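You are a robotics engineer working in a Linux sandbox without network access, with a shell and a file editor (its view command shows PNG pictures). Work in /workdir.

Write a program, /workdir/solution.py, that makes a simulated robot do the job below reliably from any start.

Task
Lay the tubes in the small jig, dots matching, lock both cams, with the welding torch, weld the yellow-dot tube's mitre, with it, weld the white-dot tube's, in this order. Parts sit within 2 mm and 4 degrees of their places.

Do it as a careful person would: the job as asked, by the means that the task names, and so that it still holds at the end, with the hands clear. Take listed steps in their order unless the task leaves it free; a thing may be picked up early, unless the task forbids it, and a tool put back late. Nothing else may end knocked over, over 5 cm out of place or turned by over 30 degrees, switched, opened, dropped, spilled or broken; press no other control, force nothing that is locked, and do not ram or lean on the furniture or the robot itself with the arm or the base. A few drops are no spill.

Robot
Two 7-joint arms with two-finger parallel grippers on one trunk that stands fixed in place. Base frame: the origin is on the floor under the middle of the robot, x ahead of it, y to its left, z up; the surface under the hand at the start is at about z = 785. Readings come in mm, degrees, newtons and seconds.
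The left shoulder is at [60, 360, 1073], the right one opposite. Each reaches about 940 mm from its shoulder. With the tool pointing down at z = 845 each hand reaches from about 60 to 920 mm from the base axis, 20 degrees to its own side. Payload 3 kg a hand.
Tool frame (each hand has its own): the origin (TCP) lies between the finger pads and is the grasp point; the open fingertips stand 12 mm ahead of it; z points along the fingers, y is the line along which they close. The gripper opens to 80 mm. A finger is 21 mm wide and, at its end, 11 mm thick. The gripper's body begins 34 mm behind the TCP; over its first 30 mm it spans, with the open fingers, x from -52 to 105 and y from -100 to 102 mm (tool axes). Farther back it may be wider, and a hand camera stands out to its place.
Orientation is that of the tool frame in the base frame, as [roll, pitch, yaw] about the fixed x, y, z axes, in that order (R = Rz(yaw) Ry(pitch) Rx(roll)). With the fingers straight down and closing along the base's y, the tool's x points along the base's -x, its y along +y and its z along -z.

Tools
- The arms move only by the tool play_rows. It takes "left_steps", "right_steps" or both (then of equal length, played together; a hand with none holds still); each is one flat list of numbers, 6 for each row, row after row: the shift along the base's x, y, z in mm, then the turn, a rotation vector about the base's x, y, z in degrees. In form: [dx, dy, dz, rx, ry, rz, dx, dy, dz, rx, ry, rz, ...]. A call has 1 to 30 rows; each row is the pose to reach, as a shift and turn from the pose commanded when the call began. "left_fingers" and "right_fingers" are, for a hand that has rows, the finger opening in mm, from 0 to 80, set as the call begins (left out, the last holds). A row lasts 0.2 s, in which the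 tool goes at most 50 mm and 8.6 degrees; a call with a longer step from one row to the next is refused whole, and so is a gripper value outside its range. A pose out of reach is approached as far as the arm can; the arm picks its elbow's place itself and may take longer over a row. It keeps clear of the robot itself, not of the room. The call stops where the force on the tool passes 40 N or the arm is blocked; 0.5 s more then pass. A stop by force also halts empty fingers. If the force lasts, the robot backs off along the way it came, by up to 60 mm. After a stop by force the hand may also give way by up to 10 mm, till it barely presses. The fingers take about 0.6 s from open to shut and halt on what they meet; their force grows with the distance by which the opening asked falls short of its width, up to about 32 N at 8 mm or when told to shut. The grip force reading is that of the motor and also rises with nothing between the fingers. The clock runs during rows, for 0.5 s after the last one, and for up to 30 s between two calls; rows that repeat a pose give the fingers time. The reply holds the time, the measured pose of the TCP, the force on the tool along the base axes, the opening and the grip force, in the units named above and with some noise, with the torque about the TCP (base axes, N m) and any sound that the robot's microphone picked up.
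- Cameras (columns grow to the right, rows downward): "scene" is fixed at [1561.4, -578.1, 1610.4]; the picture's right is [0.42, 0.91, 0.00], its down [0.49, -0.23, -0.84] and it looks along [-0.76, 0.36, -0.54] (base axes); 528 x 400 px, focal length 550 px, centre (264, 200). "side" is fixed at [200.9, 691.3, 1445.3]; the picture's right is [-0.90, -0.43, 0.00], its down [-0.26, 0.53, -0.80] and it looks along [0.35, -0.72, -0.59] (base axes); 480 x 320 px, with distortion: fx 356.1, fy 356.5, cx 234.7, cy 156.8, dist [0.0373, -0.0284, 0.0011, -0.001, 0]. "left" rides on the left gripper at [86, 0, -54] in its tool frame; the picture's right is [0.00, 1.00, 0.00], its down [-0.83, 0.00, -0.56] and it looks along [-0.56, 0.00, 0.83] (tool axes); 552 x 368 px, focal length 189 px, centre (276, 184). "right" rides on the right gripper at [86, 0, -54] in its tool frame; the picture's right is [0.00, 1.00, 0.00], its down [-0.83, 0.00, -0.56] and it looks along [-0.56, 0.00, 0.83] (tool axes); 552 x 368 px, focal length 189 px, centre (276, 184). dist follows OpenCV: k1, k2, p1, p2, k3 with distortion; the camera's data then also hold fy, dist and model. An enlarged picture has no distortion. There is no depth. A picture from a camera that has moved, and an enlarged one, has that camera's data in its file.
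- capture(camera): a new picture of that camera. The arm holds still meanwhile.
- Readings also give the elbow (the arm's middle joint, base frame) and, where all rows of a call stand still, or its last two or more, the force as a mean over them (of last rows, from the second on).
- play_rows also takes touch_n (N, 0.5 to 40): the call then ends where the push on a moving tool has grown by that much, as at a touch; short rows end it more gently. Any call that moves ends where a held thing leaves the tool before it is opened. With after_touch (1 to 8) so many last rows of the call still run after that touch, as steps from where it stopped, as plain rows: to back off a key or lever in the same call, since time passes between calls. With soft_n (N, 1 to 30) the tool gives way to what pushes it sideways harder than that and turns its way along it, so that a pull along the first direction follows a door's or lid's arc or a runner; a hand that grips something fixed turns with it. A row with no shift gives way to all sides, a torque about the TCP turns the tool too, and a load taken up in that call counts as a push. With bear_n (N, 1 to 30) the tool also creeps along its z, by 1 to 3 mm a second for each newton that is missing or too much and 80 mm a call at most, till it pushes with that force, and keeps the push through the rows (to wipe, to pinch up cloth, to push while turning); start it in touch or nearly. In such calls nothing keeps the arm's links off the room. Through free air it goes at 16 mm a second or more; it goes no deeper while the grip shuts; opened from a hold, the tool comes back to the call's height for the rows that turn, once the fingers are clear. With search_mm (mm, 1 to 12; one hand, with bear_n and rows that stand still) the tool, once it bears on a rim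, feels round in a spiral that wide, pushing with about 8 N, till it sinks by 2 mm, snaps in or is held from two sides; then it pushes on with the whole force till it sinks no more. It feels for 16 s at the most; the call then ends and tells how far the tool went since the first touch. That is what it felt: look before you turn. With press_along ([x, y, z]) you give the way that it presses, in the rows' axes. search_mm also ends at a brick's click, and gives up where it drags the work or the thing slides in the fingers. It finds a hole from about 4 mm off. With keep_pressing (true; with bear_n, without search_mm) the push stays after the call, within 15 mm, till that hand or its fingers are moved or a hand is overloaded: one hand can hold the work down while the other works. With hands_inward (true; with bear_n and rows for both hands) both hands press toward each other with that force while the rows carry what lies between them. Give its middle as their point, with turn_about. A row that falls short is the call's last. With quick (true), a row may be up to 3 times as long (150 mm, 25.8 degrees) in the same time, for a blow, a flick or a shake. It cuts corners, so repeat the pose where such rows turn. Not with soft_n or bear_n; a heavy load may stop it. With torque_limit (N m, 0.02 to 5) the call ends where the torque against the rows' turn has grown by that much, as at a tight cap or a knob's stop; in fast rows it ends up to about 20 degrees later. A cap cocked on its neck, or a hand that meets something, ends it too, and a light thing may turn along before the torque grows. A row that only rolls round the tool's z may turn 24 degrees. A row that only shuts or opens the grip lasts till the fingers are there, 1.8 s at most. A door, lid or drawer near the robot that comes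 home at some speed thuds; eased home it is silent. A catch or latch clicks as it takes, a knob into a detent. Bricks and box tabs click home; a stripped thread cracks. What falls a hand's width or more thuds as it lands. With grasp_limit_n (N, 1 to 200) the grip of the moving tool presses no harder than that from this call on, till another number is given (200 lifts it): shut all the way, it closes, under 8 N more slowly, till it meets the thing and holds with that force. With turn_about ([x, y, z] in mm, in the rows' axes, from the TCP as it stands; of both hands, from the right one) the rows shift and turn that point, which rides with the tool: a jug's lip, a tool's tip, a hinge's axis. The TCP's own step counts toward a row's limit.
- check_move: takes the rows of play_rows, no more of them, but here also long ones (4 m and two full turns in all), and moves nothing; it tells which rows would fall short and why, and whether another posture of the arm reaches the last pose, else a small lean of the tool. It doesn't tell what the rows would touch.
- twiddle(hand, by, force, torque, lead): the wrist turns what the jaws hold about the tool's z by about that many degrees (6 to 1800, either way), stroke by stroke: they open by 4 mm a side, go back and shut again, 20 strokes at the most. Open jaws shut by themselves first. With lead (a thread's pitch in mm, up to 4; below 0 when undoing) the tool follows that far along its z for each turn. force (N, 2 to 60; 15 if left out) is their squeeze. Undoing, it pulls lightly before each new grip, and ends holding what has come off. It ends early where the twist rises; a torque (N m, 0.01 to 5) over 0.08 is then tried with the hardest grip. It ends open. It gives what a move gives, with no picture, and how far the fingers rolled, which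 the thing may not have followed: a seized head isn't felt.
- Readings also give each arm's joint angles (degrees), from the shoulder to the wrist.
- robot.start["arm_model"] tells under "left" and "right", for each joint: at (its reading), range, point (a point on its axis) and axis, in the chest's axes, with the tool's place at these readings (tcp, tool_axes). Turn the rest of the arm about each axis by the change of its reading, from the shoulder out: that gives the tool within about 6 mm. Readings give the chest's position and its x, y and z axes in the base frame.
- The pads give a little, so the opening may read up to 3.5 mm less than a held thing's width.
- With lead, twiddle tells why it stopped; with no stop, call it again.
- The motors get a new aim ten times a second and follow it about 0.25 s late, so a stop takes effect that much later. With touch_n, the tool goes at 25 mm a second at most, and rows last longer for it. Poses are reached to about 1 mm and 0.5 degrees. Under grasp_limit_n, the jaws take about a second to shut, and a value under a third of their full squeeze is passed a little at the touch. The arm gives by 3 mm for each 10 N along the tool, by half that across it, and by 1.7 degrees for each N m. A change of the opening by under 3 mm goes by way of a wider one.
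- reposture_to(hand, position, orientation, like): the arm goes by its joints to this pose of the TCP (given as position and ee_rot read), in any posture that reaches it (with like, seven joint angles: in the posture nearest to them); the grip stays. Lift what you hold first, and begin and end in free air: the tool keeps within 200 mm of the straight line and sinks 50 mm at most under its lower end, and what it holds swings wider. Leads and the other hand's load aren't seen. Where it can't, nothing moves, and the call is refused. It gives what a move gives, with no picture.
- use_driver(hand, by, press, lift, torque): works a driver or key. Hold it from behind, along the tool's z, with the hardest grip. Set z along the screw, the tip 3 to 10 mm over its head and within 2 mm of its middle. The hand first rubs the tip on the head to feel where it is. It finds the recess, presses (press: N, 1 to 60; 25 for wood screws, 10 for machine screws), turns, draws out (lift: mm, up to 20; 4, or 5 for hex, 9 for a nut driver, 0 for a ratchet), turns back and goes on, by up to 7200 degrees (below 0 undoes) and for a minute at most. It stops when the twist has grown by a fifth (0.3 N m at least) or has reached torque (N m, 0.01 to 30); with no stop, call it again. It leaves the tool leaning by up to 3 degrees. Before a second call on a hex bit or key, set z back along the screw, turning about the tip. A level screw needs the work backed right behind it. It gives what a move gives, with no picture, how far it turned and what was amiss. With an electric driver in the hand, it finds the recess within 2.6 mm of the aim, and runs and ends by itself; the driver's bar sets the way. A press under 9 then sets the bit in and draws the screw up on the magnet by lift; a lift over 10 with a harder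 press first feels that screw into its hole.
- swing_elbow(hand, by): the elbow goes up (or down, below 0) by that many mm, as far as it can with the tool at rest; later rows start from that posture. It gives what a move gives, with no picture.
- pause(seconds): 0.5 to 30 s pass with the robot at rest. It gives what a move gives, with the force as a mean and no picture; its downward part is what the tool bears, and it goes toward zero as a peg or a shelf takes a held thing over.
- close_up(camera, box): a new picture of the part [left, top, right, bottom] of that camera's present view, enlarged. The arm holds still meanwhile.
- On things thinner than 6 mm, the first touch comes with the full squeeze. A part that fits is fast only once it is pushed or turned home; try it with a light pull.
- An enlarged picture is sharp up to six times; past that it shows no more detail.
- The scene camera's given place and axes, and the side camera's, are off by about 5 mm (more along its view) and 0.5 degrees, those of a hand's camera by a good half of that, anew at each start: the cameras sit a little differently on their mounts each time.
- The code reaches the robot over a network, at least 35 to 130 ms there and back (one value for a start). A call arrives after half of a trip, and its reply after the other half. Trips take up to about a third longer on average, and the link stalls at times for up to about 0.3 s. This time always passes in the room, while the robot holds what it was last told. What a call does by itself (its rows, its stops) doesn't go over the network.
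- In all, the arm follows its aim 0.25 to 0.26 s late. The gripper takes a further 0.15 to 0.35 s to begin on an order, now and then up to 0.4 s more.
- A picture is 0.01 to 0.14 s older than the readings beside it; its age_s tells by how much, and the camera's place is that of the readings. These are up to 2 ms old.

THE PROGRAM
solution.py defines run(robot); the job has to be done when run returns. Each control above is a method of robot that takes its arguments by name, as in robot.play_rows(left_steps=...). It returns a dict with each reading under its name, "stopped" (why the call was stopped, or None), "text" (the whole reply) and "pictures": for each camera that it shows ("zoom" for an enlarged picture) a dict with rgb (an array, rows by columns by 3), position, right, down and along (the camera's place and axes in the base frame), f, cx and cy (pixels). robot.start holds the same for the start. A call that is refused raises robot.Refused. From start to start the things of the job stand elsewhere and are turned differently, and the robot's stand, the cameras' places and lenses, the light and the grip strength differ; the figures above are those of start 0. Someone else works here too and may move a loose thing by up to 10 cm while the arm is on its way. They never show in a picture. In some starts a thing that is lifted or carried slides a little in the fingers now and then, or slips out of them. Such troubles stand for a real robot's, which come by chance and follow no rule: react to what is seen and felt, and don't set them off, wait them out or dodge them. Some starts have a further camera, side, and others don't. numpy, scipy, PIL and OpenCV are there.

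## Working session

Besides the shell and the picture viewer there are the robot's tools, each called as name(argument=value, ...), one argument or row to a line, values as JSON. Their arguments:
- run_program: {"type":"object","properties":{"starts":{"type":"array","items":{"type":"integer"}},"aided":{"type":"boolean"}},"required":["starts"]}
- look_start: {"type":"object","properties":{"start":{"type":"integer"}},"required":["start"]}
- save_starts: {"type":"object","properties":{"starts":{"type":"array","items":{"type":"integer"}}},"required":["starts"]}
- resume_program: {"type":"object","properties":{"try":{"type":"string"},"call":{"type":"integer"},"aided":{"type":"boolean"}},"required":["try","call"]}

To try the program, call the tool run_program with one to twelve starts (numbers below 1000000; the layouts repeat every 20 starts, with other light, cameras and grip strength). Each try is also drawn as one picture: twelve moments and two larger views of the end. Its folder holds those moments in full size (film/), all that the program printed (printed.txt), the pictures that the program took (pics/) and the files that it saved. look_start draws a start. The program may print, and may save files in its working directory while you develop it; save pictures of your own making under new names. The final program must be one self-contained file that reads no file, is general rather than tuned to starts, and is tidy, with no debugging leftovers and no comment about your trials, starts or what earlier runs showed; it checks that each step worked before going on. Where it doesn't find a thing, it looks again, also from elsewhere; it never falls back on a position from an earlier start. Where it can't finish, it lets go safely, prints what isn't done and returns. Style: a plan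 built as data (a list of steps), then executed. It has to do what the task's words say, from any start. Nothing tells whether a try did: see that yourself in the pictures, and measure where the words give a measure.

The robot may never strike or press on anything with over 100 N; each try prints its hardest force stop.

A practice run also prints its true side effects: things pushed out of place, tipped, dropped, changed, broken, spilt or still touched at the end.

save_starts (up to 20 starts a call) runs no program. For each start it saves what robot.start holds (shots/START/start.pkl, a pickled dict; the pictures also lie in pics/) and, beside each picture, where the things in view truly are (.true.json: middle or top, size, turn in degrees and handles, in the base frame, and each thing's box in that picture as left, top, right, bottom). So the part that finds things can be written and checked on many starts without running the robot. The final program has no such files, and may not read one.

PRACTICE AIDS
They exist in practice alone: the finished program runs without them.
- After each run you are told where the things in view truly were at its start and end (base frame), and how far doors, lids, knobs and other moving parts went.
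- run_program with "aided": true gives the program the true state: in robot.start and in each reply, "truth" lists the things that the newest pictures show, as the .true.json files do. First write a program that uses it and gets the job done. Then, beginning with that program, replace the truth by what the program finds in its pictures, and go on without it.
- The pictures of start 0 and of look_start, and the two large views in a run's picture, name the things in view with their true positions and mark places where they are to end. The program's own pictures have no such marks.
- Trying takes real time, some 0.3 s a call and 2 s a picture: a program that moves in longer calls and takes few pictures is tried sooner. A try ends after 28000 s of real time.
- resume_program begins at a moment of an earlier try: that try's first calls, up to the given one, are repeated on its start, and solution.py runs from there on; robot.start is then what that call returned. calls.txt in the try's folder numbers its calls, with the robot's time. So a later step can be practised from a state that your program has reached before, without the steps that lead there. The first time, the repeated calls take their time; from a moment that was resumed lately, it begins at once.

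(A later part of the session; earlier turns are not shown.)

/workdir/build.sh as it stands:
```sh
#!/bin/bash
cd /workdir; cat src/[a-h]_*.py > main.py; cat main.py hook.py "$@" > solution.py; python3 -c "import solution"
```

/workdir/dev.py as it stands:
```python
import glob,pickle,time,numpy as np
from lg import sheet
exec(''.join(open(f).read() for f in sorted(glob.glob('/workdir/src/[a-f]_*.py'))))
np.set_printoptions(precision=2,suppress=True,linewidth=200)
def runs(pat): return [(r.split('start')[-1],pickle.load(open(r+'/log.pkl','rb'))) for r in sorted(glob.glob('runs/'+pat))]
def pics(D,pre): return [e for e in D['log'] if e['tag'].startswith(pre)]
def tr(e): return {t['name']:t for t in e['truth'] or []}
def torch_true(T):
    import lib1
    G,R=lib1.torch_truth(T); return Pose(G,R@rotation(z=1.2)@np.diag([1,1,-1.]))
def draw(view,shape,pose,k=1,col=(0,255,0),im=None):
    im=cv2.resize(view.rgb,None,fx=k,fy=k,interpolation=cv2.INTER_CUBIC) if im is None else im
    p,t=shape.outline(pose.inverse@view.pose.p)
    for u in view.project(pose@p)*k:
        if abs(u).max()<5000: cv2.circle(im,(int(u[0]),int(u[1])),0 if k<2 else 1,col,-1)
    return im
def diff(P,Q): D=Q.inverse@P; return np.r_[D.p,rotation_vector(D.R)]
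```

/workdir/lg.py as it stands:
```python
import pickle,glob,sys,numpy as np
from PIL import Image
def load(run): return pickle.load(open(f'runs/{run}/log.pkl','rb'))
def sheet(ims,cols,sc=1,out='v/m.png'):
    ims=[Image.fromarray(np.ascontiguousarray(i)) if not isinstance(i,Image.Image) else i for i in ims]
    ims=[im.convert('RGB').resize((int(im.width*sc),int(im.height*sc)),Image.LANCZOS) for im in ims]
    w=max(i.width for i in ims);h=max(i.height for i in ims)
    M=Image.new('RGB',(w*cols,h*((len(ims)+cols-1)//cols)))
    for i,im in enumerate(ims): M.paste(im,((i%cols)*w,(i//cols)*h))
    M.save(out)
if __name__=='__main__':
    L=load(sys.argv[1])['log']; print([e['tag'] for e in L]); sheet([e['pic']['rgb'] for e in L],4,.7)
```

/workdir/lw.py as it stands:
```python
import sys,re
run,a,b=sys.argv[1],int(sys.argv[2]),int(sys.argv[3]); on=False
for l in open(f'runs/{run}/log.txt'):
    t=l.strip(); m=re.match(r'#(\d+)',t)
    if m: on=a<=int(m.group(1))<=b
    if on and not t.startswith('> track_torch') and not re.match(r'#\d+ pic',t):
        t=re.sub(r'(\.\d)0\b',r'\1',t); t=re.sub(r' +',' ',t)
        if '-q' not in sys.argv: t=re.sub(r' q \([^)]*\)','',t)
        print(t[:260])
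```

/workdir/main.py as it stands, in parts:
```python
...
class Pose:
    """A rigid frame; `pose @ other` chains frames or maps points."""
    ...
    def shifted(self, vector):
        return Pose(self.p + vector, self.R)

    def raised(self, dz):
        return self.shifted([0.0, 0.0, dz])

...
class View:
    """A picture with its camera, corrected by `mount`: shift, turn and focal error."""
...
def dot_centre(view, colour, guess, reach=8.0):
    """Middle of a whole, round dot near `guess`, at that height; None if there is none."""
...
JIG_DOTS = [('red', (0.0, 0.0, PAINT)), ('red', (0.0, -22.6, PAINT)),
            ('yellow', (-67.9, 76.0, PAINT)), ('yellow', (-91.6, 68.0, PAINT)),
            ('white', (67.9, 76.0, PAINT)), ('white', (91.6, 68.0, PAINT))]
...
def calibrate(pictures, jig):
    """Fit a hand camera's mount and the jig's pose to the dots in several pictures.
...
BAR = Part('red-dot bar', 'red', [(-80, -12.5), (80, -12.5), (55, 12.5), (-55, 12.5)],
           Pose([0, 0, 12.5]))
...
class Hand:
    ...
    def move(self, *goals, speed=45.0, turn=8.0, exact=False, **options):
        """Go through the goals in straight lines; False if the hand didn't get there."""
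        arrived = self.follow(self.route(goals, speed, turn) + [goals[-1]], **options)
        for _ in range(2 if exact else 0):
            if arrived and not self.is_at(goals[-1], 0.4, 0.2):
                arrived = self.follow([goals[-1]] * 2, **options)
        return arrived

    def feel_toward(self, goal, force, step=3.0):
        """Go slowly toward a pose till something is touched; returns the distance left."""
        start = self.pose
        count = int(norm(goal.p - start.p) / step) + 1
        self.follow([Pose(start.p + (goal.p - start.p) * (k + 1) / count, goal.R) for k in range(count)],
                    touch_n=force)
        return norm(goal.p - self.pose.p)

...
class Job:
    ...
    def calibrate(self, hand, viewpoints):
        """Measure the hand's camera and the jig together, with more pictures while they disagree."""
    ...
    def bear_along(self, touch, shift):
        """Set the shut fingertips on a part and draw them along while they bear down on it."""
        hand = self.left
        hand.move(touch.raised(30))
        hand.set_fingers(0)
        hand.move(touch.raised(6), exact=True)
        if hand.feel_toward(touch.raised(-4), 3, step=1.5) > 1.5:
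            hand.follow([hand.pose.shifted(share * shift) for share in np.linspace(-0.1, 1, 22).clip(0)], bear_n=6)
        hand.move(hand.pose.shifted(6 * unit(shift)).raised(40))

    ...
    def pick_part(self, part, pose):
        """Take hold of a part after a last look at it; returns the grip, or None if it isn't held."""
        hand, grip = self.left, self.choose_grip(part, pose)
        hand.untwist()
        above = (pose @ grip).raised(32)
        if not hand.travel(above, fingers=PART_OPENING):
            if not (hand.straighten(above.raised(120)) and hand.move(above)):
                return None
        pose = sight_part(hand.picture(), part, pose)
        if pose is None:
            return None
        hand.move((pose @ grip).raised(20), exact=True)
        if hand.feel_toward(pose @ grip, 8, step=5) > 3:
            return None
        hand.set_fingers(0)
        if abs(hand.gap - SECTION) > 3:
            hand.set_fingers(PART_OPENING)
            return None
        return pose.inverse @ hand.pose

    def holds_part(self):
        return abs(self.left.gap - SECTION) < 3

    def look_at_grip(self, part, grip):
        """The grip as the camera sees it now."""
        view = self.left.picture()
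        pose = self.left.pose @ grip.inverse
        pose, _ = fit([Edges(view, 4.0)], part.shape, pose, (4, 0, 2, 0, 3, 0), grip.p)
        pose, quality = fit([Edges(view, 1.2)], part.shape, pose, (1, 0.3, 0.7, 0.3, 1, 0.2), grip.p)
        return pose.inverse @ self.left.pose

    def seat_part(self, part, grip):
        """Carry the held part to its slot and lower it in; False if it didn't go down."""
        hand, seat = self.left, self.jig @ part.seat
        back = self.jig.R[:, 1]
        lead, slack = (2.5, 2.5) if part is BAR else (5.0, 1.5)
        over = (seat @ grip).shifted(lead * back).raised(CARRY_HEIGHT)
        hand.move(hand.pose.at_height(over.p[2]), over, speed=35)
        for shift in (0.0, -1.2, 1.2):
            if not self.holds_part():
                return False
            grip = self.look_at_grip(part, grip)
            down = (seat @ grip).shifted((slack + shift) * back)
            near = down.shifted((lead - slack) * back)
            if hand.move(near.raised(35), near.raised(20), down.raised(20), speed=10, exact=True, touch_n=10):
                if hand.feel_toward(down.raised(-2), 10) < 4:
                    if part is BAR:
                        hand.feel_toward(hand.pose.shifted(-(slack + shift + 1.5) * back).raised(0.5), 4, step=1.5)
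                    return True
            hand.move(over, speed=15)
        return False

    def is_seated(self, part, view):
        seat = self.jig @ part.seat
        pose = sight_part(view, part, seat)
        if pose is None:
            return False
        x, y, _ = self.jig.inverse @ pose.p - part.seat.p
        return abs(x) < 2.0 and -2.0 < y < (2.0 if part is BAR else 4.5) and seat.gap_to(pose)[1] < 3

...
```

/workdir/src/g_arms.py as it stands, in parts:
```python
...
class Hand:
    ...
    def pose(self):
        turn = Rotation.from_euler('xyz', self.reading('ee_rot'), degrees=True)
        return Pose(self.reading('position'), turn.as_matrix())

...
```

```bash
cd /workdir && python3 lw.py 033_start6 206 300 | cut -c1-150 | grep -vE "search_part None|true (yellow|white)|choose_grip|^> |play \(l 2 " | head -90; python3 - <<'E'
import pickle
D=pickle.load(open('/workdir/runs/033_start6/log.pkl','rb'))
for k,e in enumerate(D['log']):
    t={x['name']:x for x in e['truth'] or []}.get('mitred bar')
    if t and 165<e['n']<310: print(k,e['n'],e['tag'][-30:],t['centre'],t['yaw'],t['tilt'])
E
```

```text
#208 468.3 play (l 16 (615.2 181.6 1094.5) F (-0.6 -0.9 1.1) T [0.05 0. 0.01] gap 34.4)
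#211 474.9 play (l 24 (567.9 74.6 1102.6) F (0.1 -0.4 0.1) T [ 0.04 0.01 -0.03] gap 34.4)
= search_part <[618.8 92.3 797.5] [ 0. 0. -0.2]>
true red err [1.79 1.34 0.5 ] tilt 0/0 q 0.62
= search_part <[668. 176.8 797.5] [0. 0. 8.5]>
= search_part <[632.2 293.2 797.5] [ 0. 0. -42.3]>
< survey:red <[618.8 92.3 797.5] [ 0. 0. -0.2]>
< find_part:red <[618.8 92.3 797.5] [ 0. 0. -0.2]>
#214 482.6 play (l 11 (617.3 92.2 840.1) F (-0.2 -0.4 0.7) T [ 0.01 -0.01 -0.02] gap 34.4)
= sight_part <[618.3 91.9 797.5] [ 0. 0. -0.6]>
#220 488.4 play (l 5 (620.1 92.9 810.1) F (-0.1 -0.5 -0.3) T [-0. -0.02 -0. ] gap 34.4)
#221 490.2 play (l 4 (619.9 93.0 810.2) F (-0.2 0.7 0.6) T [ 0.02 -0.06 0. ] gap 24.4)
< pick_part:red <[ 1.6 1.2 12.7] [179.6 14.1 180. ]>
#222 494.2 play (l 17 (666.3 -183.4 872.4) F (-0.6 -0.3 -1.9) T [ 0.01 -0.04 -0.02] gap 24.4)
< look_at_grip:red <[ 2.8 -0.2 11.5] [179.7 13.5 180. ]>
#225 498.1 play (l 8 (670.3 -186.8 837.9) F (-0.6 -0.5 -1.7) T [-0. -0.01 -0.01] gap 24.4)
#228 502.3 play (l 8 (668.2 -185.7 820.0) F (-0.3 0.2 3.8) T [ 0.07 -0.12 0.03] gap 24.4)
#229 503.2 play (l 3 (668.2 -186.0 820.1) F (-0.5 -0.6 0.0) T [ 0.02 -0.12 0. ] gap 24.4) !! stopped in row 2 (left hand): the force on the tool chang
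< seat_part:red True
#230 505.0 play (l 4 (668.2 -185.9 820.1) F (0.5 -0.1 -0.3) T [0.01 0.03 0.01] gap 35.0)
#231 506.6 play (l 5 (668.1 -186.4 854.5) F (0.1 0.2 -0.3) T [-0.01 -0.05 0.02] gap 35.0)
< let_go None
= sight_part <[ 667.3 -185.4 807. ] [ 0. 0. -0.5]>
< is_seated:red False
< lay_from:red False
#234 512.1 play (l 18 (652.7 -136.7 1002.2) F (0.7 -0.4 -0.6) T [ 0.03 0.01 -0.01] gap 35.0)
#235 516.1 play (l 17 (634.0 -90.9 1095.0) F (-0.2 -0.1 -0.9) T [0.01 0. 0.01] gap 35.0)
#238 521.0 play (l 16 (669.3 -96.3 1093.4) F (-0.8 0.0 -0.7) T [-0.04 -0.02 0.04] gap 35.0)
#241 527.6 play (l 24 (585.2 -167.9 1101.1) F (-0.2 0.1 -0.2) T [ 0. 0.02 -0.03] gap 35.0)
= search_part <[ 667.4 -187.9 797.5] [ 0. 0. -0.8]>
true red err [ 2.4 -1.88 -9.5 ] tilt 0/0 q 0.51
= search_fallen <[ 667.5 -186.5 804.8] [-4.6 -2.6 1.6]>
true red err [ 2.5 -0.54 -2.24] tilt 5/0 q 0.65
< survey:red <[ 667.5 -186.5 804.8] [-4.6 -2.6 1.6]>
< find_part:red <[ 667.5 -186.5 804.8] [-4.6 -2.6 1.6]>
#244 553.2 play (l 11 (667.8 -185.8 846.4) F (0.3 -0.7 0.2) T [-0.02 0.01 0.01] gap 35.0)
= sight_part <[ 673.1 -186.2 804.8] [-4.6 -2.6 1.7]>
#250 559.1 play (l 5 (672.2 -185.5 817.3) F (0.9 -0.4 -0.5) T [-0.04 0.03 -0. ] gap 35.0)
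#251 560.9 play (l 4 (672.3 -184.8 817.3) F (-0.7 3.2 0.2) T [-0.02 0.01 0.23] gap 24.5)
< pick_part:red <[-0.2 0.4 12.6] [179.8 14.4 179.7]>
#252 562.9 play (l 6 (666.3 -184.0 872.3) F (-0.6 -0.3 0.4) T [-0. -0.03 -0.01] gap 0.1) !! stopped in row 6 (left hand): the held thing left the tool
< seat_part:red False
#253 564.6 play (l 4 (666.3 -183.9 872.3) F (0.7 0.9 -0.1) T [-0.01 0.03 0.02] gap 35.1)
#254 566.2 play (l 5 (665.6 -184.3 907.3) F (0.3 0.6 0.3) T [ 0.01 0.01 -0.02] gap 35.1)
< let_go None
= sight_part <[ 665. -184.1 807. ] [0. 0. 2.6]>
< is_seated:red False
< lay_from:red False
#257 571.6 play (l 17 (648.3 -130.9 1010.3) F (0.9 0.1 0.2) T [ 0.04 -0.06 0.01] gap 35.1)
#258 575.3 play (l 16 (632.2 -89.0 1097.0) F (-0.3 0.2 0.9) T [-0. -0.02 -0.01] gap 35.1)
#261 580.3 play (l 16 (665.2 -93.9 1092.7) F (-0.2 -0.1 0.2) T [-0. 0. -0.01] gap 35.1)
#264 586.8 play (l 24 (584.2 -165.4 1101.0) F (-0.1 -0.4 0.6) T [-0.03 -0.01 0. ] gap 35.1)
= search_part <[ 665.2 -186.3 797.5] [0. 0. 2.5]>
true red err [ 1.21 -1.3 -9.5 ] tilt 0/0 q 0.54
= search_fallen <[ 666.1 -185.3 804.4] [-5.5 -3.5 4.6]>
true red err [ 2.13 -0.35 -2.59] tilt 7/0 q 0.65
< survey:red <[ 666.1 -185.3 804.4] [-5.5 -3.5 4.6]>
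< find_part:red <[ 666.1 -185.3 804.4] [-5.5 -3.5 4.6]>
#267 614.6 play (l 21 (630.6 -177.2 987.3) F (-0.1 -1.2 -1.0) T [-0.05 -0.03 -0.02] gap 37.9)
#268 617.4 play (l 20 (653.5 -182.0 933.1) F (-0.2 0.2 -0.4) T [ 0.02 0. -0.02] gap 37.9) !! left hand out of reach, approached as far as the arm can:
#269 621.9 play (l 29 (658.7 -182.5 863.9) F (0.9 -0.4 -0.2) T [-0.02 0.01 -0. ] gap 37.9) !! left hand out of reach, approached as far as the arm can
#270 623.7 play (l 6 (637.1 -186.9 853.5) F (0.0 -0.1 -0.3) T [ 0.03 -0.02 -0.03] gap 37.9)
#271 626.3 play (l 8 (636.5 -188.4 817.8) F (-0.3 -0.1 0.2) T [-0.01 0.02 0.02] gap 37.9) !! stopped in row 8 (left hand): the force on the tool chang
#272 628.1 play (l 4 (637.2 -185.9 818.4) F (-2.7 6.9 2.3) T [0.06 0.01 0.2 ] gap 24.6)
#273 632.9 play (l 21 (654.3 -44.7 879.3) F (-0.4 0.7 -2.2) T [ 0.02 -0.03 0.04] gap 24.5)
#274 637.7 play (l 21 (673.3 100.9 838.0) F (-0.4 -0.1 -1.8) T [-0.02 -0.02 0. ] gap 24.5)
#275 640.3 play (l 10 (673.4 99.8 812.4) F (-0.1 -1.7 2.2) T [-0.01 0.36 -0.03] gap 24.6)
#276 642.1 play (l 4 (673.2 100.0 811.4) F (0.8 -1.1 -0.3) T [-0.01 0.01 -0.01] gap 34.7)
#277 643.6 play (l 5 (672.5 99.4 846.3) F (0.7 -0.7 0.7) T [ 0. -0.02 0.01] gap 34.7)
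< let_go None
< set_down:red <[645.5 102.4 797. ] [0. 0. 0.1]>
< rearrange:red None
#278 647.6 play (l 17 (701.8 111.6 997.9) F (-0.5 -0.7 -0.4) T [-0.01 -0.02 0. ] gap 34.7)
#279 651.6 play (l 17 (734.1 120.7 1098.5) F (0.1 0.4 0.4) T [ 0.02 -0.02 -0. ] gap 34.7)
#282 656.5 play (l 16 (672.7 189.9 1093.4) F (0.1 0.2 0.0) T [ 0.02 -0. -0. ] gap 34.7)
#285 663.1 play (l 24 (625.1 82.0 1102.3) F (0.3 -0.4 -0.6) T [-0.02 -0.02 -0.01] gap 34.7)
= search_part <[646.7 100.4 797.5] [ 0. 0. 179.9]>
true red err [0.75 0.42 0.5 ] tilt 0/0 q 0.6
= search_part <[667.7 176.2 797.5] [0. 0. 9.]>
= search_part <[632. 292.7 797.5] [ 0. 0. -42.3]>
< survey:red <[646.7 100.4 797.5] [ 0. 0. 179.9]>
< find_part:red <[646.7 100.4 797.5] [ 0. 0. 179.9]>
#288 671.5 play (l 11 (646.9 100.9 841.7) F (-0.3 1.1 0.5) T [-0.01 0.02 -0. ] gap 34.7)
= sight_part <[647.2 100.5 797.5] [ 0. 0. -178.9]>
#294 677.1 play (l 4 (646.1 100.6 809.8) F (-0.6 -1.1 0.2) T [0.01 0.04 0.01] gap 34.7)
#295 678.7 play (l 4 (646.0 100.6 809.9) F (-1.3 0.1 2.1) T [-0.05 0.15 -0.01] gap 24.5)
< pick_part:red <[ 1.2 -0.1 12.4] [-179.7 -14.1 0.3]>
#296 683.1 play (l 19 (656.2 -29.1 871.1) F (0.7 -0.9 -1.3) T [0.01 0. 0.02] gap 24.5)
#297 687.4 play (l 19 (668.3 -185.5 871.8) F (0.0 -0.5 -0.9) T [-0.03 -0.03 0.02] gap 24.5)
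< look_at_grip:red <[-0.9 -0.1 11.9] [179.7 -14. 0.4]>
34 166 y:red/find_part:red/survey:red [729.0, 138.0, 797.0] 91.0 0
35 169 y:red/find_part:red/survey:red [729.0, 138.0, 797.0] 91.0 0
36 172 red/lay_from:red/pick_part:red [729.0, 138.0, 797.0] 91.0 0
37 181 seat_part:red/look_at_grip:red [667.0, -184.0, 858.0] -90.0 0
38 188 seat_part:red/look_at_grip:red [669.0, -183.0, 860.0] -90.0 2
39 195 seat_part:red/look_at_grip:red [668.0, -183.0, 860.0] -90.0 3
40 207 y:red/find_part:red/survey:red [617.0, 91.0, 797.0] -90.0 0
41 210 y:red/find_part:red/survey:red [617.0, 91.0, 797.0] -90.0 0
42 213 y:red/find_part:red/survey:red [617.0, 91.0, 797.0] -90.0 0
43 216 red/lay_from:red/pick_part:red [617.0, 91.0, 797.0] -90.0 0
44 224 seat_part:red/look_at_grip:red [663.0, -183.0, 860.0] -90.0 0
45 233 lay:red/lay_from:red [665.0, -186.0, 807.0] -90.0 0
46 237 y:red/find_part:red/survey:red [665.0, -186.0, 807.0] -90.0 0
47 240 y:red/find_part:red/survey:red [665.0, -186.0, 807.0] -90.0 0
48 243 y:red/find_part:red/survey:red [665.0, -186.0, 807.0] -90.0 0
49 246 red/lay_from:red/pick_part:red [665.0, -186.0, 807.0] -90.0 0
50 256 lay:red/lay_from:red [664.0, -185.0, 807.0] -87.0 0
51 260 y:red/find_part:red/survey:red [664.0, -185.0, 807.0] -87.0 0
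52 263 y:red/find_part:red/survey:red [664.0, -185.0, 807.0] -87.0 0
53 266 y:red/find_part:red/survey:red [664.0, -185.0, 807.0] -87.0 0
54 281 y:red/find_part:red/survey:red [646.0, 100.0, 797.0] 91.0 0
55 284 y:red/find_part:red/survey:red [646.0, 100.0, 797.0] 91.0 0
56 287 y:red/find_part:red/survey:red [646.0, 100.0, 797.0] 91.0 0
57 290 red/lay_from:red/pick_part:red [646.0, 100.0, 797.0] 91.0 0
58 299 seat_part:red/look_at_grip:red [668.0, -186.0, 860.0] -90.0 0
59 308 lay:red/lay_from:red [665.0, -187.0, 807.0] -90.0 0
```

```bash
cd /workdir && cat > t30.py <<'E'
import glob,re,sys,numpy as np
LAY={0:(615,10),1:(465,10),2:(515,-40),3:(665,-40),6:(665,-40),4:(665,60),9:(665,60),5:(615,60),15:(615,60),7:(565,10),8:(565,10),10:(665,110),11:(515,-40),17:(515,-40),12:(515,10),13:(565,110),16:(565,110),18:(565,110),14:(565,-40),19:(615,110)}
np.set_printoptions(precision=1,suppress=True,linewidth=200)
for r in sorted(glob.glob('runs/'+sys.argv[1])):
    try: L=[re.sub(r' +',' ',l.strip()) for l in open(r+'/log.txt')]
    except: continue
    s=int(r.split('start')[1]); x,y=LAY[s%20]; out=[]
    for l in L:
        if l.startswith('= calibrate') and '<[' in l:
            v=np.array([float(x) for x in re.findall(r'-?\d+\.?\d*(?:e-?\d+)?',l)])
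            out.append('%s %.1f'%(v[7:10]-[x,y-147.5,795],v[-1]))
    print(r[5:],(x,y),*out,v[:7])
E
python3 t30.py '0[23][1-38]*'
```

```text
Traceback (most recent call last):
  File "/workdir/t30.py", line 12, in <module>
    print(r[5:],(x,y),*out,v[:7])
                           ^
NameError: name 'v' is not defined
```

```bash
cd /workdir && sed -i 's/    print(r\[5:\],(x,y),\*out,v\[:7\])/    if out: print(r[5:],(x,y),*out,v[:7])/' t30.py && python3 t30.py '02[678]*' ; python3 t30.py '03[123]*'
```

```text
026_start13 (565, 110) [ 0.8 -0.7  0.3] -0.1 [ 0.  -0.2  0.5] -0.4 [-0.6  2.2 -2.2 -0.2 -0.3 -0.1 -0. ]
026_start14 (565, -40) [-1.   0.2  1.8] -0.0 [-0.4 -0.8 -0.3] -0.2 [ 0.3  1.   6.8 -0.3  0.   0.2  0.1]
026_start3 (665, -40) [-0.6 -0.4  0.9] 0.3 [ 0.2 -0.7  0. ] 0.1 [-1.4  3.3  1.5 -0.2 -0.1 -0.  -0.1]
026_start4 (665, 60) [-0.2 -1.2  1.8] -0.0 [ 0.3 -0.1  0.8] -0.1 [ 0.1 -0.9 -3.  -0.2 -0.   0.1  0.1]
027_start41 (465, 10) [-0.5 -1.3  0.6] -0.1 [ 0.5 -0.6  0. ] 0.1 [ 0.3 -0.9 -9.4  0.1  0.1  0.1 -0.1]
027_start46 (665, -40) [0.7 0.1 0. ] -0.1 [-0.3 -0.2  0.1] -0.1 [-0.4  2.   1.   0.  -0.1 -0.3 -0.1]
027_start49 (665, 60) [0.2 0.2 0.1] 0.2 [-0.4 -0.6  0.1] 0.2 [ 1.   1.9  4.  -0.1  0.1  0.   0.1]
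027_start50 (665, 110) [ 0.8 -0.5  0.2] -0.1 [0.1 0.  0.1] -0.1 [ 1.1 -2.4 -7.9  0.1 -0.2 -0.1  0. ]
028_start46 (665, -40) [ 0.8  0.1 -0.1] 0.1 [-0.1 -0.1  0.1] 0.1 [-0.7  2.   1.2  0.  -0.  -0.3 -0. ]
028_start60 (615, 10) [ 0.7  0.  -0.4] 0.2 [-0.2 -0.2  0.5] 0.1 [-0.1 -0.7 -8.1  0.1 -0.2  0.1  0.1]
028_start62 (515, -40) [-0.6 -0.9  0.2] -0.1 [ 0.  -0.6 -0.2] -0.2 [-0.9  1.9  0.4  0.  -0.1  0.4  0.1]
028_start63 (665, -40) [-0.8 -0.6  0.8] -0.1 [ 0.4 -0.9  0. ] 0.2 [ 1.7  0.1  2.9  0.  -0.2 -0.1 -0.2]
028_start65 (615, 60) [-1.  -0.4  0.6] 0.2 [ 0.  -1.1  0. ] 0.2 [-2.5 -0.1  2.1 -0.1  0.  -0.1  0.1]
028_start67 (565, 10) [-0.3 -0.1  1. ] 0.2 [-0.3 -1.   0.2] 0.1 [ 1.1  0.9 -3.7  0.2 -0.1  0.1 -0. ]
028_start68 (565, 10) [-1.1 -0.9  2. ] -0.1 [ 0.4 -0.4 -0.3] 0.1 [-1.5 -0.9 -4.5  0.   0.2  0.1  0.1]
028_start70 (665, 110) [ 0.7 -0.7  1. ] 0.1 [0.6 0.5 0.2] 0.4 [-1.4 -2.  -2.1  0.2  0.  -0.2  0.3]
028_start71 (515, -40) [ 0.  -1.   0.1] 0.1 [ 0.4 -0.3 -0.1] -0.1 [-0.1 -0.8 -4.4 -0.3 -0.1 -0.1 -0.1]
028_start72 (515, 10) [-0.4 -1.   0.7] 0.0 [ 0.3 -0.7  0.2] -0.1 [ 1.   0.8 -1.4 -0.   0.2  0.1  0.2]
028_start75 (615, 60) [ 0.6 -0.8  0.5] -0.1 [0.6 0.1 0. ] 0.1 [-0.8 -2.6 -5.9 -0.1 -0.1 -0.2  0.1]
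028_start76 (565, 110) [-0.3  0.2  0.6] -0.3 [-0.2 -0.5  0.4] 0.0 [ 0.3 -2.9  0.3 -0.   0.1 -0.1  0.1]
031_start0 (615, 10) [0.6 0.3 0.5] -0.1 [-0.8  0.2 -0.2] -0.4 [ 0.6  0.9 -1.7 -0.1 -0.2 -0.1  0.2]
031_start10 (665, 110) [-0.4  0.2  0.4] -0.0 [-0.1 -0.5  0.3] 0.3 [ 3.   0.7  3.6 -0.2  0.3 -0.   0.2]
031_start11 (515, -40) [-0.6 -0.3 -0.2] -0.2 [-0.1 -1.1  0.3] 0.1 [-0.1 -0.6 -1.6  0.1 -0.1 -0.2 -0.1]
031_start12 (515, 10) [-0.7 -0.7 -0.2] 0.1 [ 0.4 -1.2  0.8] 0.2 [ 1.3 -0.1 -4.2  0.  -0.1 -0.1  0.2]
031_start13 (565, 110) [ 1.  -0.8  0.5] -0.1 [ 0.1 -0.3  0.7] -0.3 [-0.8  2.5 -2.2 -0.2 -0.3 -0.2 -0.1]
031_start14 (565, -40) [-1.1  0.1  0.9] -0.1 [-0.6 -1.   0.2] -0.3 [ 0.2  1.4  6.5 -0.3 -0.   0.3  0. ]
031_start2 (515, -40) [ 0.4 -0.9  0.8] -0.1 [ 0.3 -0.1  0.5] -0.1 [ 3.6  1.5  2.4 -0.1  0.3  0.1  0.1]
031_start20 (615, 10) [ 1. -1.  0.] 0.2 [ 0.4 -0.4 -0.3] -0.1 [ 0.3 -1.6 -5.8 -0.  -0.  -0.1 -0.1]
031_start23 (665, -40) [-0.3  0.   0. ] 0.1 [-0.5 -0.7  0.2] -0.3 [-0.7 -2.1  2.8  0.  -0.1  0.1  0.1]
031_start3 (665, -40) [-0.7 -0.4  1.1] 0.3 [-0.1 -0.8  0.5] -0.1 [-0.9  4.   1.1 -0.1 -0.3  0.1  0.1]
031_start5 (615, 60) [-0.4  0.3  0.6] -0.0 [-0.7 -0.4  0.7] -0.2 [ 1.6  4.8 -2.8  0.  -0.3  0.2  0. ]
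031_start7 (565, 10) [-1.2 -0.6  1. ] -0.2 [ 0.2 -1.   0.2] 0.2 [ 3.   1.6 -6.3 -0.1 -0.  -0.2 -0. ]
032_start1 (465, 10) [-0.6  0.4 -0.2] -0.1 [-0.7 -0.6 -0.2] -0.2 [ 0.8  0.7 -1.5 -0.3 -0.1 -0.1  0.1]
032_start10 (665, 110) [-0.4  0.3 -0.2] -0.0 [-0.1 -0.5  0.3] 0.2 [ 3.1  0.6  3.7 -0.2  0.3 -0.   0.2]
032_start13 (565, 110) [ 0.9 -0.8 -0.2] -0.1 [-0.1 -0.2  0.4] -0.6 [-0.8  1.9 -2.3 -0.3 -0.3  0.1  0.1]
032_start14 (565, -40) [-0.9  0.1  2.2] 0.1 [-0.4 -0.7 -0.1] -0.2 [-0.3  1.3  6.4 -0.3  0.2  0.3  0.2]
032_start23 (665, -40) [-0.3  0.1 -0.2] 0.0 [-0.4 -0.6  0.6] -0.3 [-0.6 -1.5  2.5  0.1 -0.1 -0.   0.1]
032_start46 (665, -40) [ 0.8  0.1 -0.2] 0.1 [-0.3 -0.2  0.4] -0.1 [-0.4  2.1  0.8  0.  -0.1 -0.2  0. ]
032_start62 (515, -40) [-0.6 -0.9  0.5] -0.1 [ 0.3 -0.6  0.3] 0.1 [-1.7  2.3 -0.1  0.1  0.2  0.3  0. ]
032_start65 (615, 60) [-1.1 -0.4  0.7] 0.1 [-0.1 -1.   0. ] 0.3 [-2.9 -0.1  2.2 -0.1  0.1 -0.2  0.1]
033_start1 (465, 10) [-0.7  0.5 -0.4] -0.2 [-0.9 -0.7  0. ] -0.2 [ 0.6  0.8 -1.6 -0.3 -0.  -0.1  0. ]
033_start13 (565, 110) [ 0.9 -0.8 -0.2] -0.2 [ 0.  -0.2  0. ] -0.5 [-0.9  1.7 -1.9 -0.3 -0.3  0.  -0. ]
033_start15 (615, 60) [0.2 0.6 0.6] 0.1 [-0.5  0.1  0.5] 0.1 [-0.1  2.4 -0.3 -0.4  0.3 -0.1 -0.1]
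033_start16 (565, 110) [ 0.5 -0.8 -0.8] -0.0 [0.4 0.  0.4] -0.0 [ 2.1  0.  -5.4 -0.1 -0.  -0.1 -0.1]
033_start19 (615, 110) [ 0.9  0.3 -0.4] 0.2 [-0.7 -0.1  0.7] -0.1 [-1.7 -1.5 -2.8 -0.2 -0.6  0.2  0. ]
033_start23 (665, -40) [-0.3  0.   0.9] 0.1 [-0.4 -0.5  1.1] -0.2 [-0.7 -1.4  1.9  0.  -0.  -0.1  0.2]
033_start6 (665, -40) [ 0.8 -0.8  0.4] 0.2 [ 1.2 -0.1 -0.5] 0.1 [-3.2 -3.4  8.6  0.  -0.   0.  -0. ]
033_start8 (565, 10) [-0.3  0.2  0.6] -0.0 [-0.3 -0.7 -0.3] -0.3 [-1.1  1.4 -1.9  0.2 -0.3 -0.2  0.2]
```

```bash
cd /workdir && python3 - <<'E'
import pickle,cv2,numpy as np
D=pickle.load(open('/workdir/runs/033_start6/log.pkl','rb'))
ims=[]
for k in (4,5,37,38,45,58):
    e=D['log'][k]; print(k,e['tag'],e['pic']['rgb'].shape)
    ims.append(cv2.resize(e['pic']['rgb'],(828,552),interpolation=cv2.INTER_CUBIC))
cv2.imwrite('v/m.png',np.vstack([np.hstack(ims[i:i+2]) for i in (0,2,4)])[...,::-1])
E
```

```text
4 measure_jig/calibrate (368, 552, 3)
5 measure_jig/calibrate (368, 552, 3)
37 lay:red/lay_from:red/seat_part:red/look_at_grip:red (368, 552, 3)
38 lay:red/lay_from:red/seat_part:red/look_at_grip:red (368, 552, 3)
45 lay:red/lay_from:red (368, 552, 3)
58 lay:red/lay_from:red/seat_part:red/look_at_grip:red (368, 552, 3)
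```

View /workdir/v/m.png

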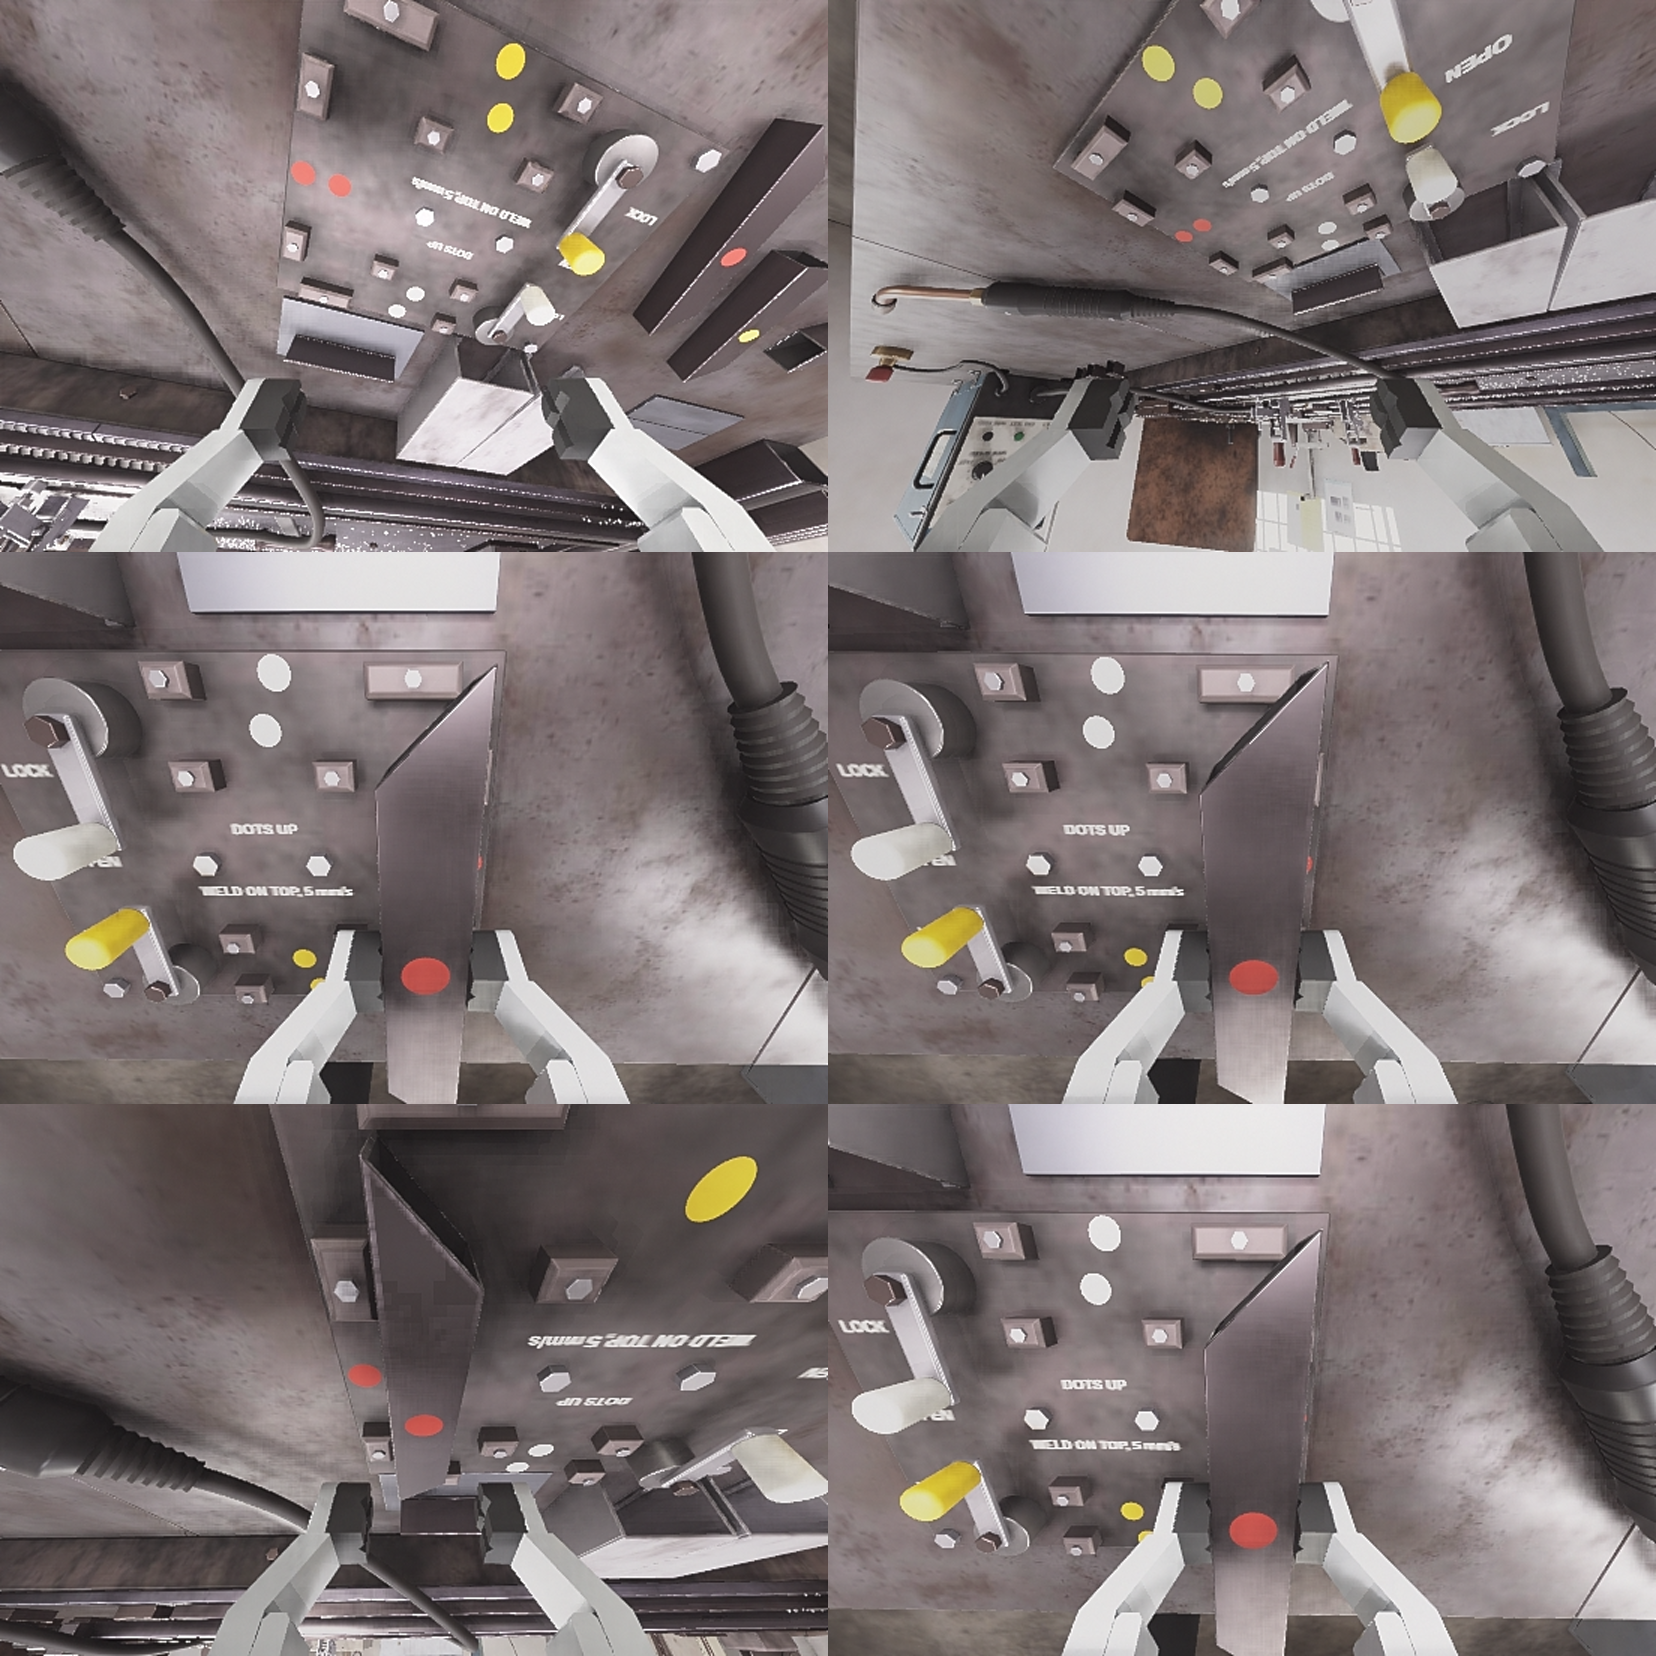

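```bash
cd /workdir && cat > t31.py <<'E'
from dev import *
import sys
for name,D in runs(sys.argv[1]):
    es=pics(D,'measure_jig'); P=[e['pic'] for e in es]; J=Pose(*es[0]['jig'])
    m,jig=calibrate(P,J); print(name,m,jig.p,jig.yaw)
    for e in es:
        v=View(e['pic'],m); r=[]
        for c,pl in JIG_DOTS:
            s=dot_centre(v,c,jig@pl,4.0); r.append('   --   ' if s is None else '%4.1f,%4.1f'%tuple((s-jig@pl)[:2]))
        print('  ',(v.pose.p-jig.p).round(0),' | '.join(r))
    for k in range(len(P)):
        r=calibrate(P[:k]+P[k+1:],J); print('   without',k,r and (r[0],r[1].p))
E
python3 t31.py 033_start6; python3 t31.py 033_start23
```

```text
6 [-3.23 -3.41  8.57  0.02 -0.04  0.01 -0.04] [ 666.19 -187.57  794.54] 0.1447039326622155
   [-75.  22. 179.]  0.0, 0.0 |  0.1, 0.0 | -0.1, 0.1 | -0.0, 0.0 |  0.3, 0.3 |  0.3, 0.1
   [-117.  138.  151.] -0.1,-0.0 | -0.2,-0.0 | -0.1, 0.0 | -0.0,-0.0 |  0.2,-0.1 |    --   
   [  3. 122. 164.]  0.0, 0.0 | -0.0, 0.1 |  0.0,-0.1 |  0.0,-0.1 | -0.0,-0.0 | -0.1,-0.2
   [ 59.  64. 171.]  0.1, 0.1 |  0.1, 0.0 |  0.0,-0.0 |  0.2,-0.0 |  0.1, 0.0 |    --   
   without 0 (array([-3.07, -3.5 ,  8.67,  0.03, -0.05, -0.  , -0.01]), array([ 666.29, -187.64,  794.26]))
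   without 1 (array([-3.18, -2.  ,  6.67,  0.06, -0.07,  0.05,  0.07]), array([ 666.15, -187.53,  796.7 ]))
   without 2 (array([-3.32, -3.3 ,  8.46,  0.05, -0.  , -0.02,  0.06]), array([ 666.26, -187.52,  794.62]))
   without 3 (array([-3.4 , -3.4 ,  8.45,  0.08,  0.02, -0.06,  0.11]), array([ 666.18, -187.57,  794.41]))
23 [-0.73 -1.41  1.92  0.04 -0.   -0.07  0.18] [ 664.58 -188.04  796.05] -0.18260545809060255
   [-77.  25. 185.] -0.1,-0.1 | -0.0,-0.1 | -0.1,-0.1 | -0.0,-0.2 | -0.1,-0.1 |  0.2,-0.1
   [-120.  143.  153.] -0.0, 0.3 |  0.1, 0.1 |  0.1, 0.1 |  0.1, 0.1 | -0.1,-0.1 |    --   
   [  6. 126. 170.]  0.1,-0.0 |  0.1,-0.0 |  0.0, 0.0 | -0.1,-0.0 |  0.2,-0.0 |  0.2,-0.0
   [ 63.  62. 176.] -0.1, 0.1 | -0.1, 0.2 | -0.1, 0.1 | -0.1,-0.1 | -0.1, 0.0 |    --   
   without 0 (array([-1.07, -2.03,  2.21, -0.06,  0.08, -0.07,  0.02]), array([ 664.62, -187.88,  795.86]))
   without 1 (array([-0.62, -2.05,  2.72,  0.03,  0.02, -0.23,  0.17]), array([ 664.72, -188.07,  795.12]))
   without 2 (array([-0.58, -0.97,  1.82,  0.14, -0.06,  0.02,  0.13]), array([ 664.42, -188.05,  796.13]))
   without 3 (array([-0.72, -1.35,  2.13,  0.02, -0.05,  0.06,  0.08]), array([ 664.56, -188.14,  796.13]))
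```

```bash
cd /workdir && python3 - <<'E'
p='src/h_job.py'; s=open(p).read()
s=s.replace('''        for shift in (0.0, -1.2, 1.2):
            if not self.holds_part():
                return False
            grip = self.look_at_grip(part, grip)
            down = (seat @ grip).shifted((slack + shift) * back)
''','''        for aside, shift in [(0.0, 0.0), (-1.5, 0.5), (1.5, 0.5), (0.0, -1.2), (0.0, 1.5)]:
            if not self.holds_part():
                return False
            grip = self.look_at_grip(part, grip)
            down = (seat @ grip).shifted(self.jig.R @ [aside, slack + shift, 0])
''')
s=s.replace("hand.feel_toward(hand.pose.shifted(-(slack + shift + 1.5) * back).raised(0.5), 4, step=1.5)","hand.feel_toward(hand.pose.shifted(-(slack + shift + 1.5) * back).raised(1), 7, step=1.5)")
s=s.replace('''        hand.move((pose @ grip).raised(20), exact=True)
        if hand.feel_toward(pose @ grip, 8, step=5) > 3:
            return None
''','''        if not hand.move((pose @ grip).raised(20), exact=True, touch_n=8):
            return None
        if hand.feel_toward(pose @ grip, 8, step=5) > 3:
            return None
''')
s=s.replace('''        hand.move(touch.raised(6), exact=True)
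        if hand.feel_toward(touch.raised(-4), 3, step=1.5) > 1.5:
''','''        if hand.move(touch.raised(6), exact=True, touch_n=6) and hand.feel_toward(touch.raised(-4), 3, step=1.5) > 1.5:
''')
s=s.replace("return abs(x) < 2.0 and -2.0 < y < (2.0 if part is BAR else 4.5)","return abs(x) < 2.0 and -2.0 < y < (2.5 if part is BAR else 4.5)")
open(p,'w').write(s)
E
./build.sh; awk 'length>120' main.py; cat rep.py; cat beads.py
```

```text
import sys,re
from dev import *
pat=sys.argv[1]; ims=[]
for r in sorted(glob.glob('runs/'+pat)):
    if not glob.glob(r+'/log.pkl'): continue
    print('==',r)
    lines=open(r+'/log.txt').read().split('\n'); stack=[]; last=''
    for l in lines:
        t=l.strip()
        if t.startswith('>'): stack.append(t[2:])
        if t.startswith('#'): last=t.split()[0]
        if '!!' in t:
            m=t.split('!!')[1].strip()
            if not (m=='heard: click' or 'as much as was asked' in m) or '-a' in sys.argv: print('  ',last,stack[-1],':',m[:150])
        if 'REFUSED' in t: print('  ',last,t[:200])
        if t.startswith('<'):
            stack.pop()
            if (' False' in t and 'holds' not in t and 'track_' not in t) or re.match(r'< (pick_part|find_part|find_torch)\S* None',t): print('  ',last,t[:60])
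        if t.startswith('real'): print('  ',t)
    D=pickle.load(open(r+'/log.pkl','rb'))
    for e in D['log']:
        if 'bare_str' in e['tag']:
            v=View(e['pic'],e['mount']); J=Pose(*e['jig']); sx=-1 if 'yellow' in e['tag'] else 1
            g=J@Pose([67.5*sx,0,26],rotation(z=90 if sx<0 else 180)@rotation(z=45))@plane_grid([0,0,0],13,27,.15)
            im=v.sample(v.rgb,g).copy(); cv2.putText(im,r.split('start')[1]+e['tag'][5],(2,16),0,.6,(0,255,0),2); ims.append(im)
if ims: sheet(ims,4,1)
import sys
from dev import *
ims=[]; k=float(sys.argv[2]) if len(sys.argv)>2 else .09
for name,D in runs(sys.argv[1]):
    for e in D['log']:
        if 'bare_str' in e['tag']:
            v=View(e['pic'],e['mount']); J=Pose(*e['jig']); sx=-1 if 'yellow' in e['tag'] else 1
            g=J@Pose([67.5*sx,0,25.5],rotation(z=90 if sx<0 else 180)@rotation(z=45))@plane_grid([0,0,0],11,24,k)
            im=v.sample(v.rgb,g).copy(); h,w=im.shape[:2]
            for a in np.r_[np.arange(0,36,5),35.36]:
                x=int(w/2+(17.68-a)/k); cv2.line(im,(x,h-12),(x,h),(0,255,0),1)
            for a in (0,35.36): cv2.circle(im,(int(w/2+(17.68-a)/k),h//2),2,(255,0,0),-1)
            cv2.putText(im,name+e['tag'][5],(2,16),0,.6,(0,255,0),2); ims.append(im)
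sheet(ims,int(1650/ims[0].shape[1]),1)
```

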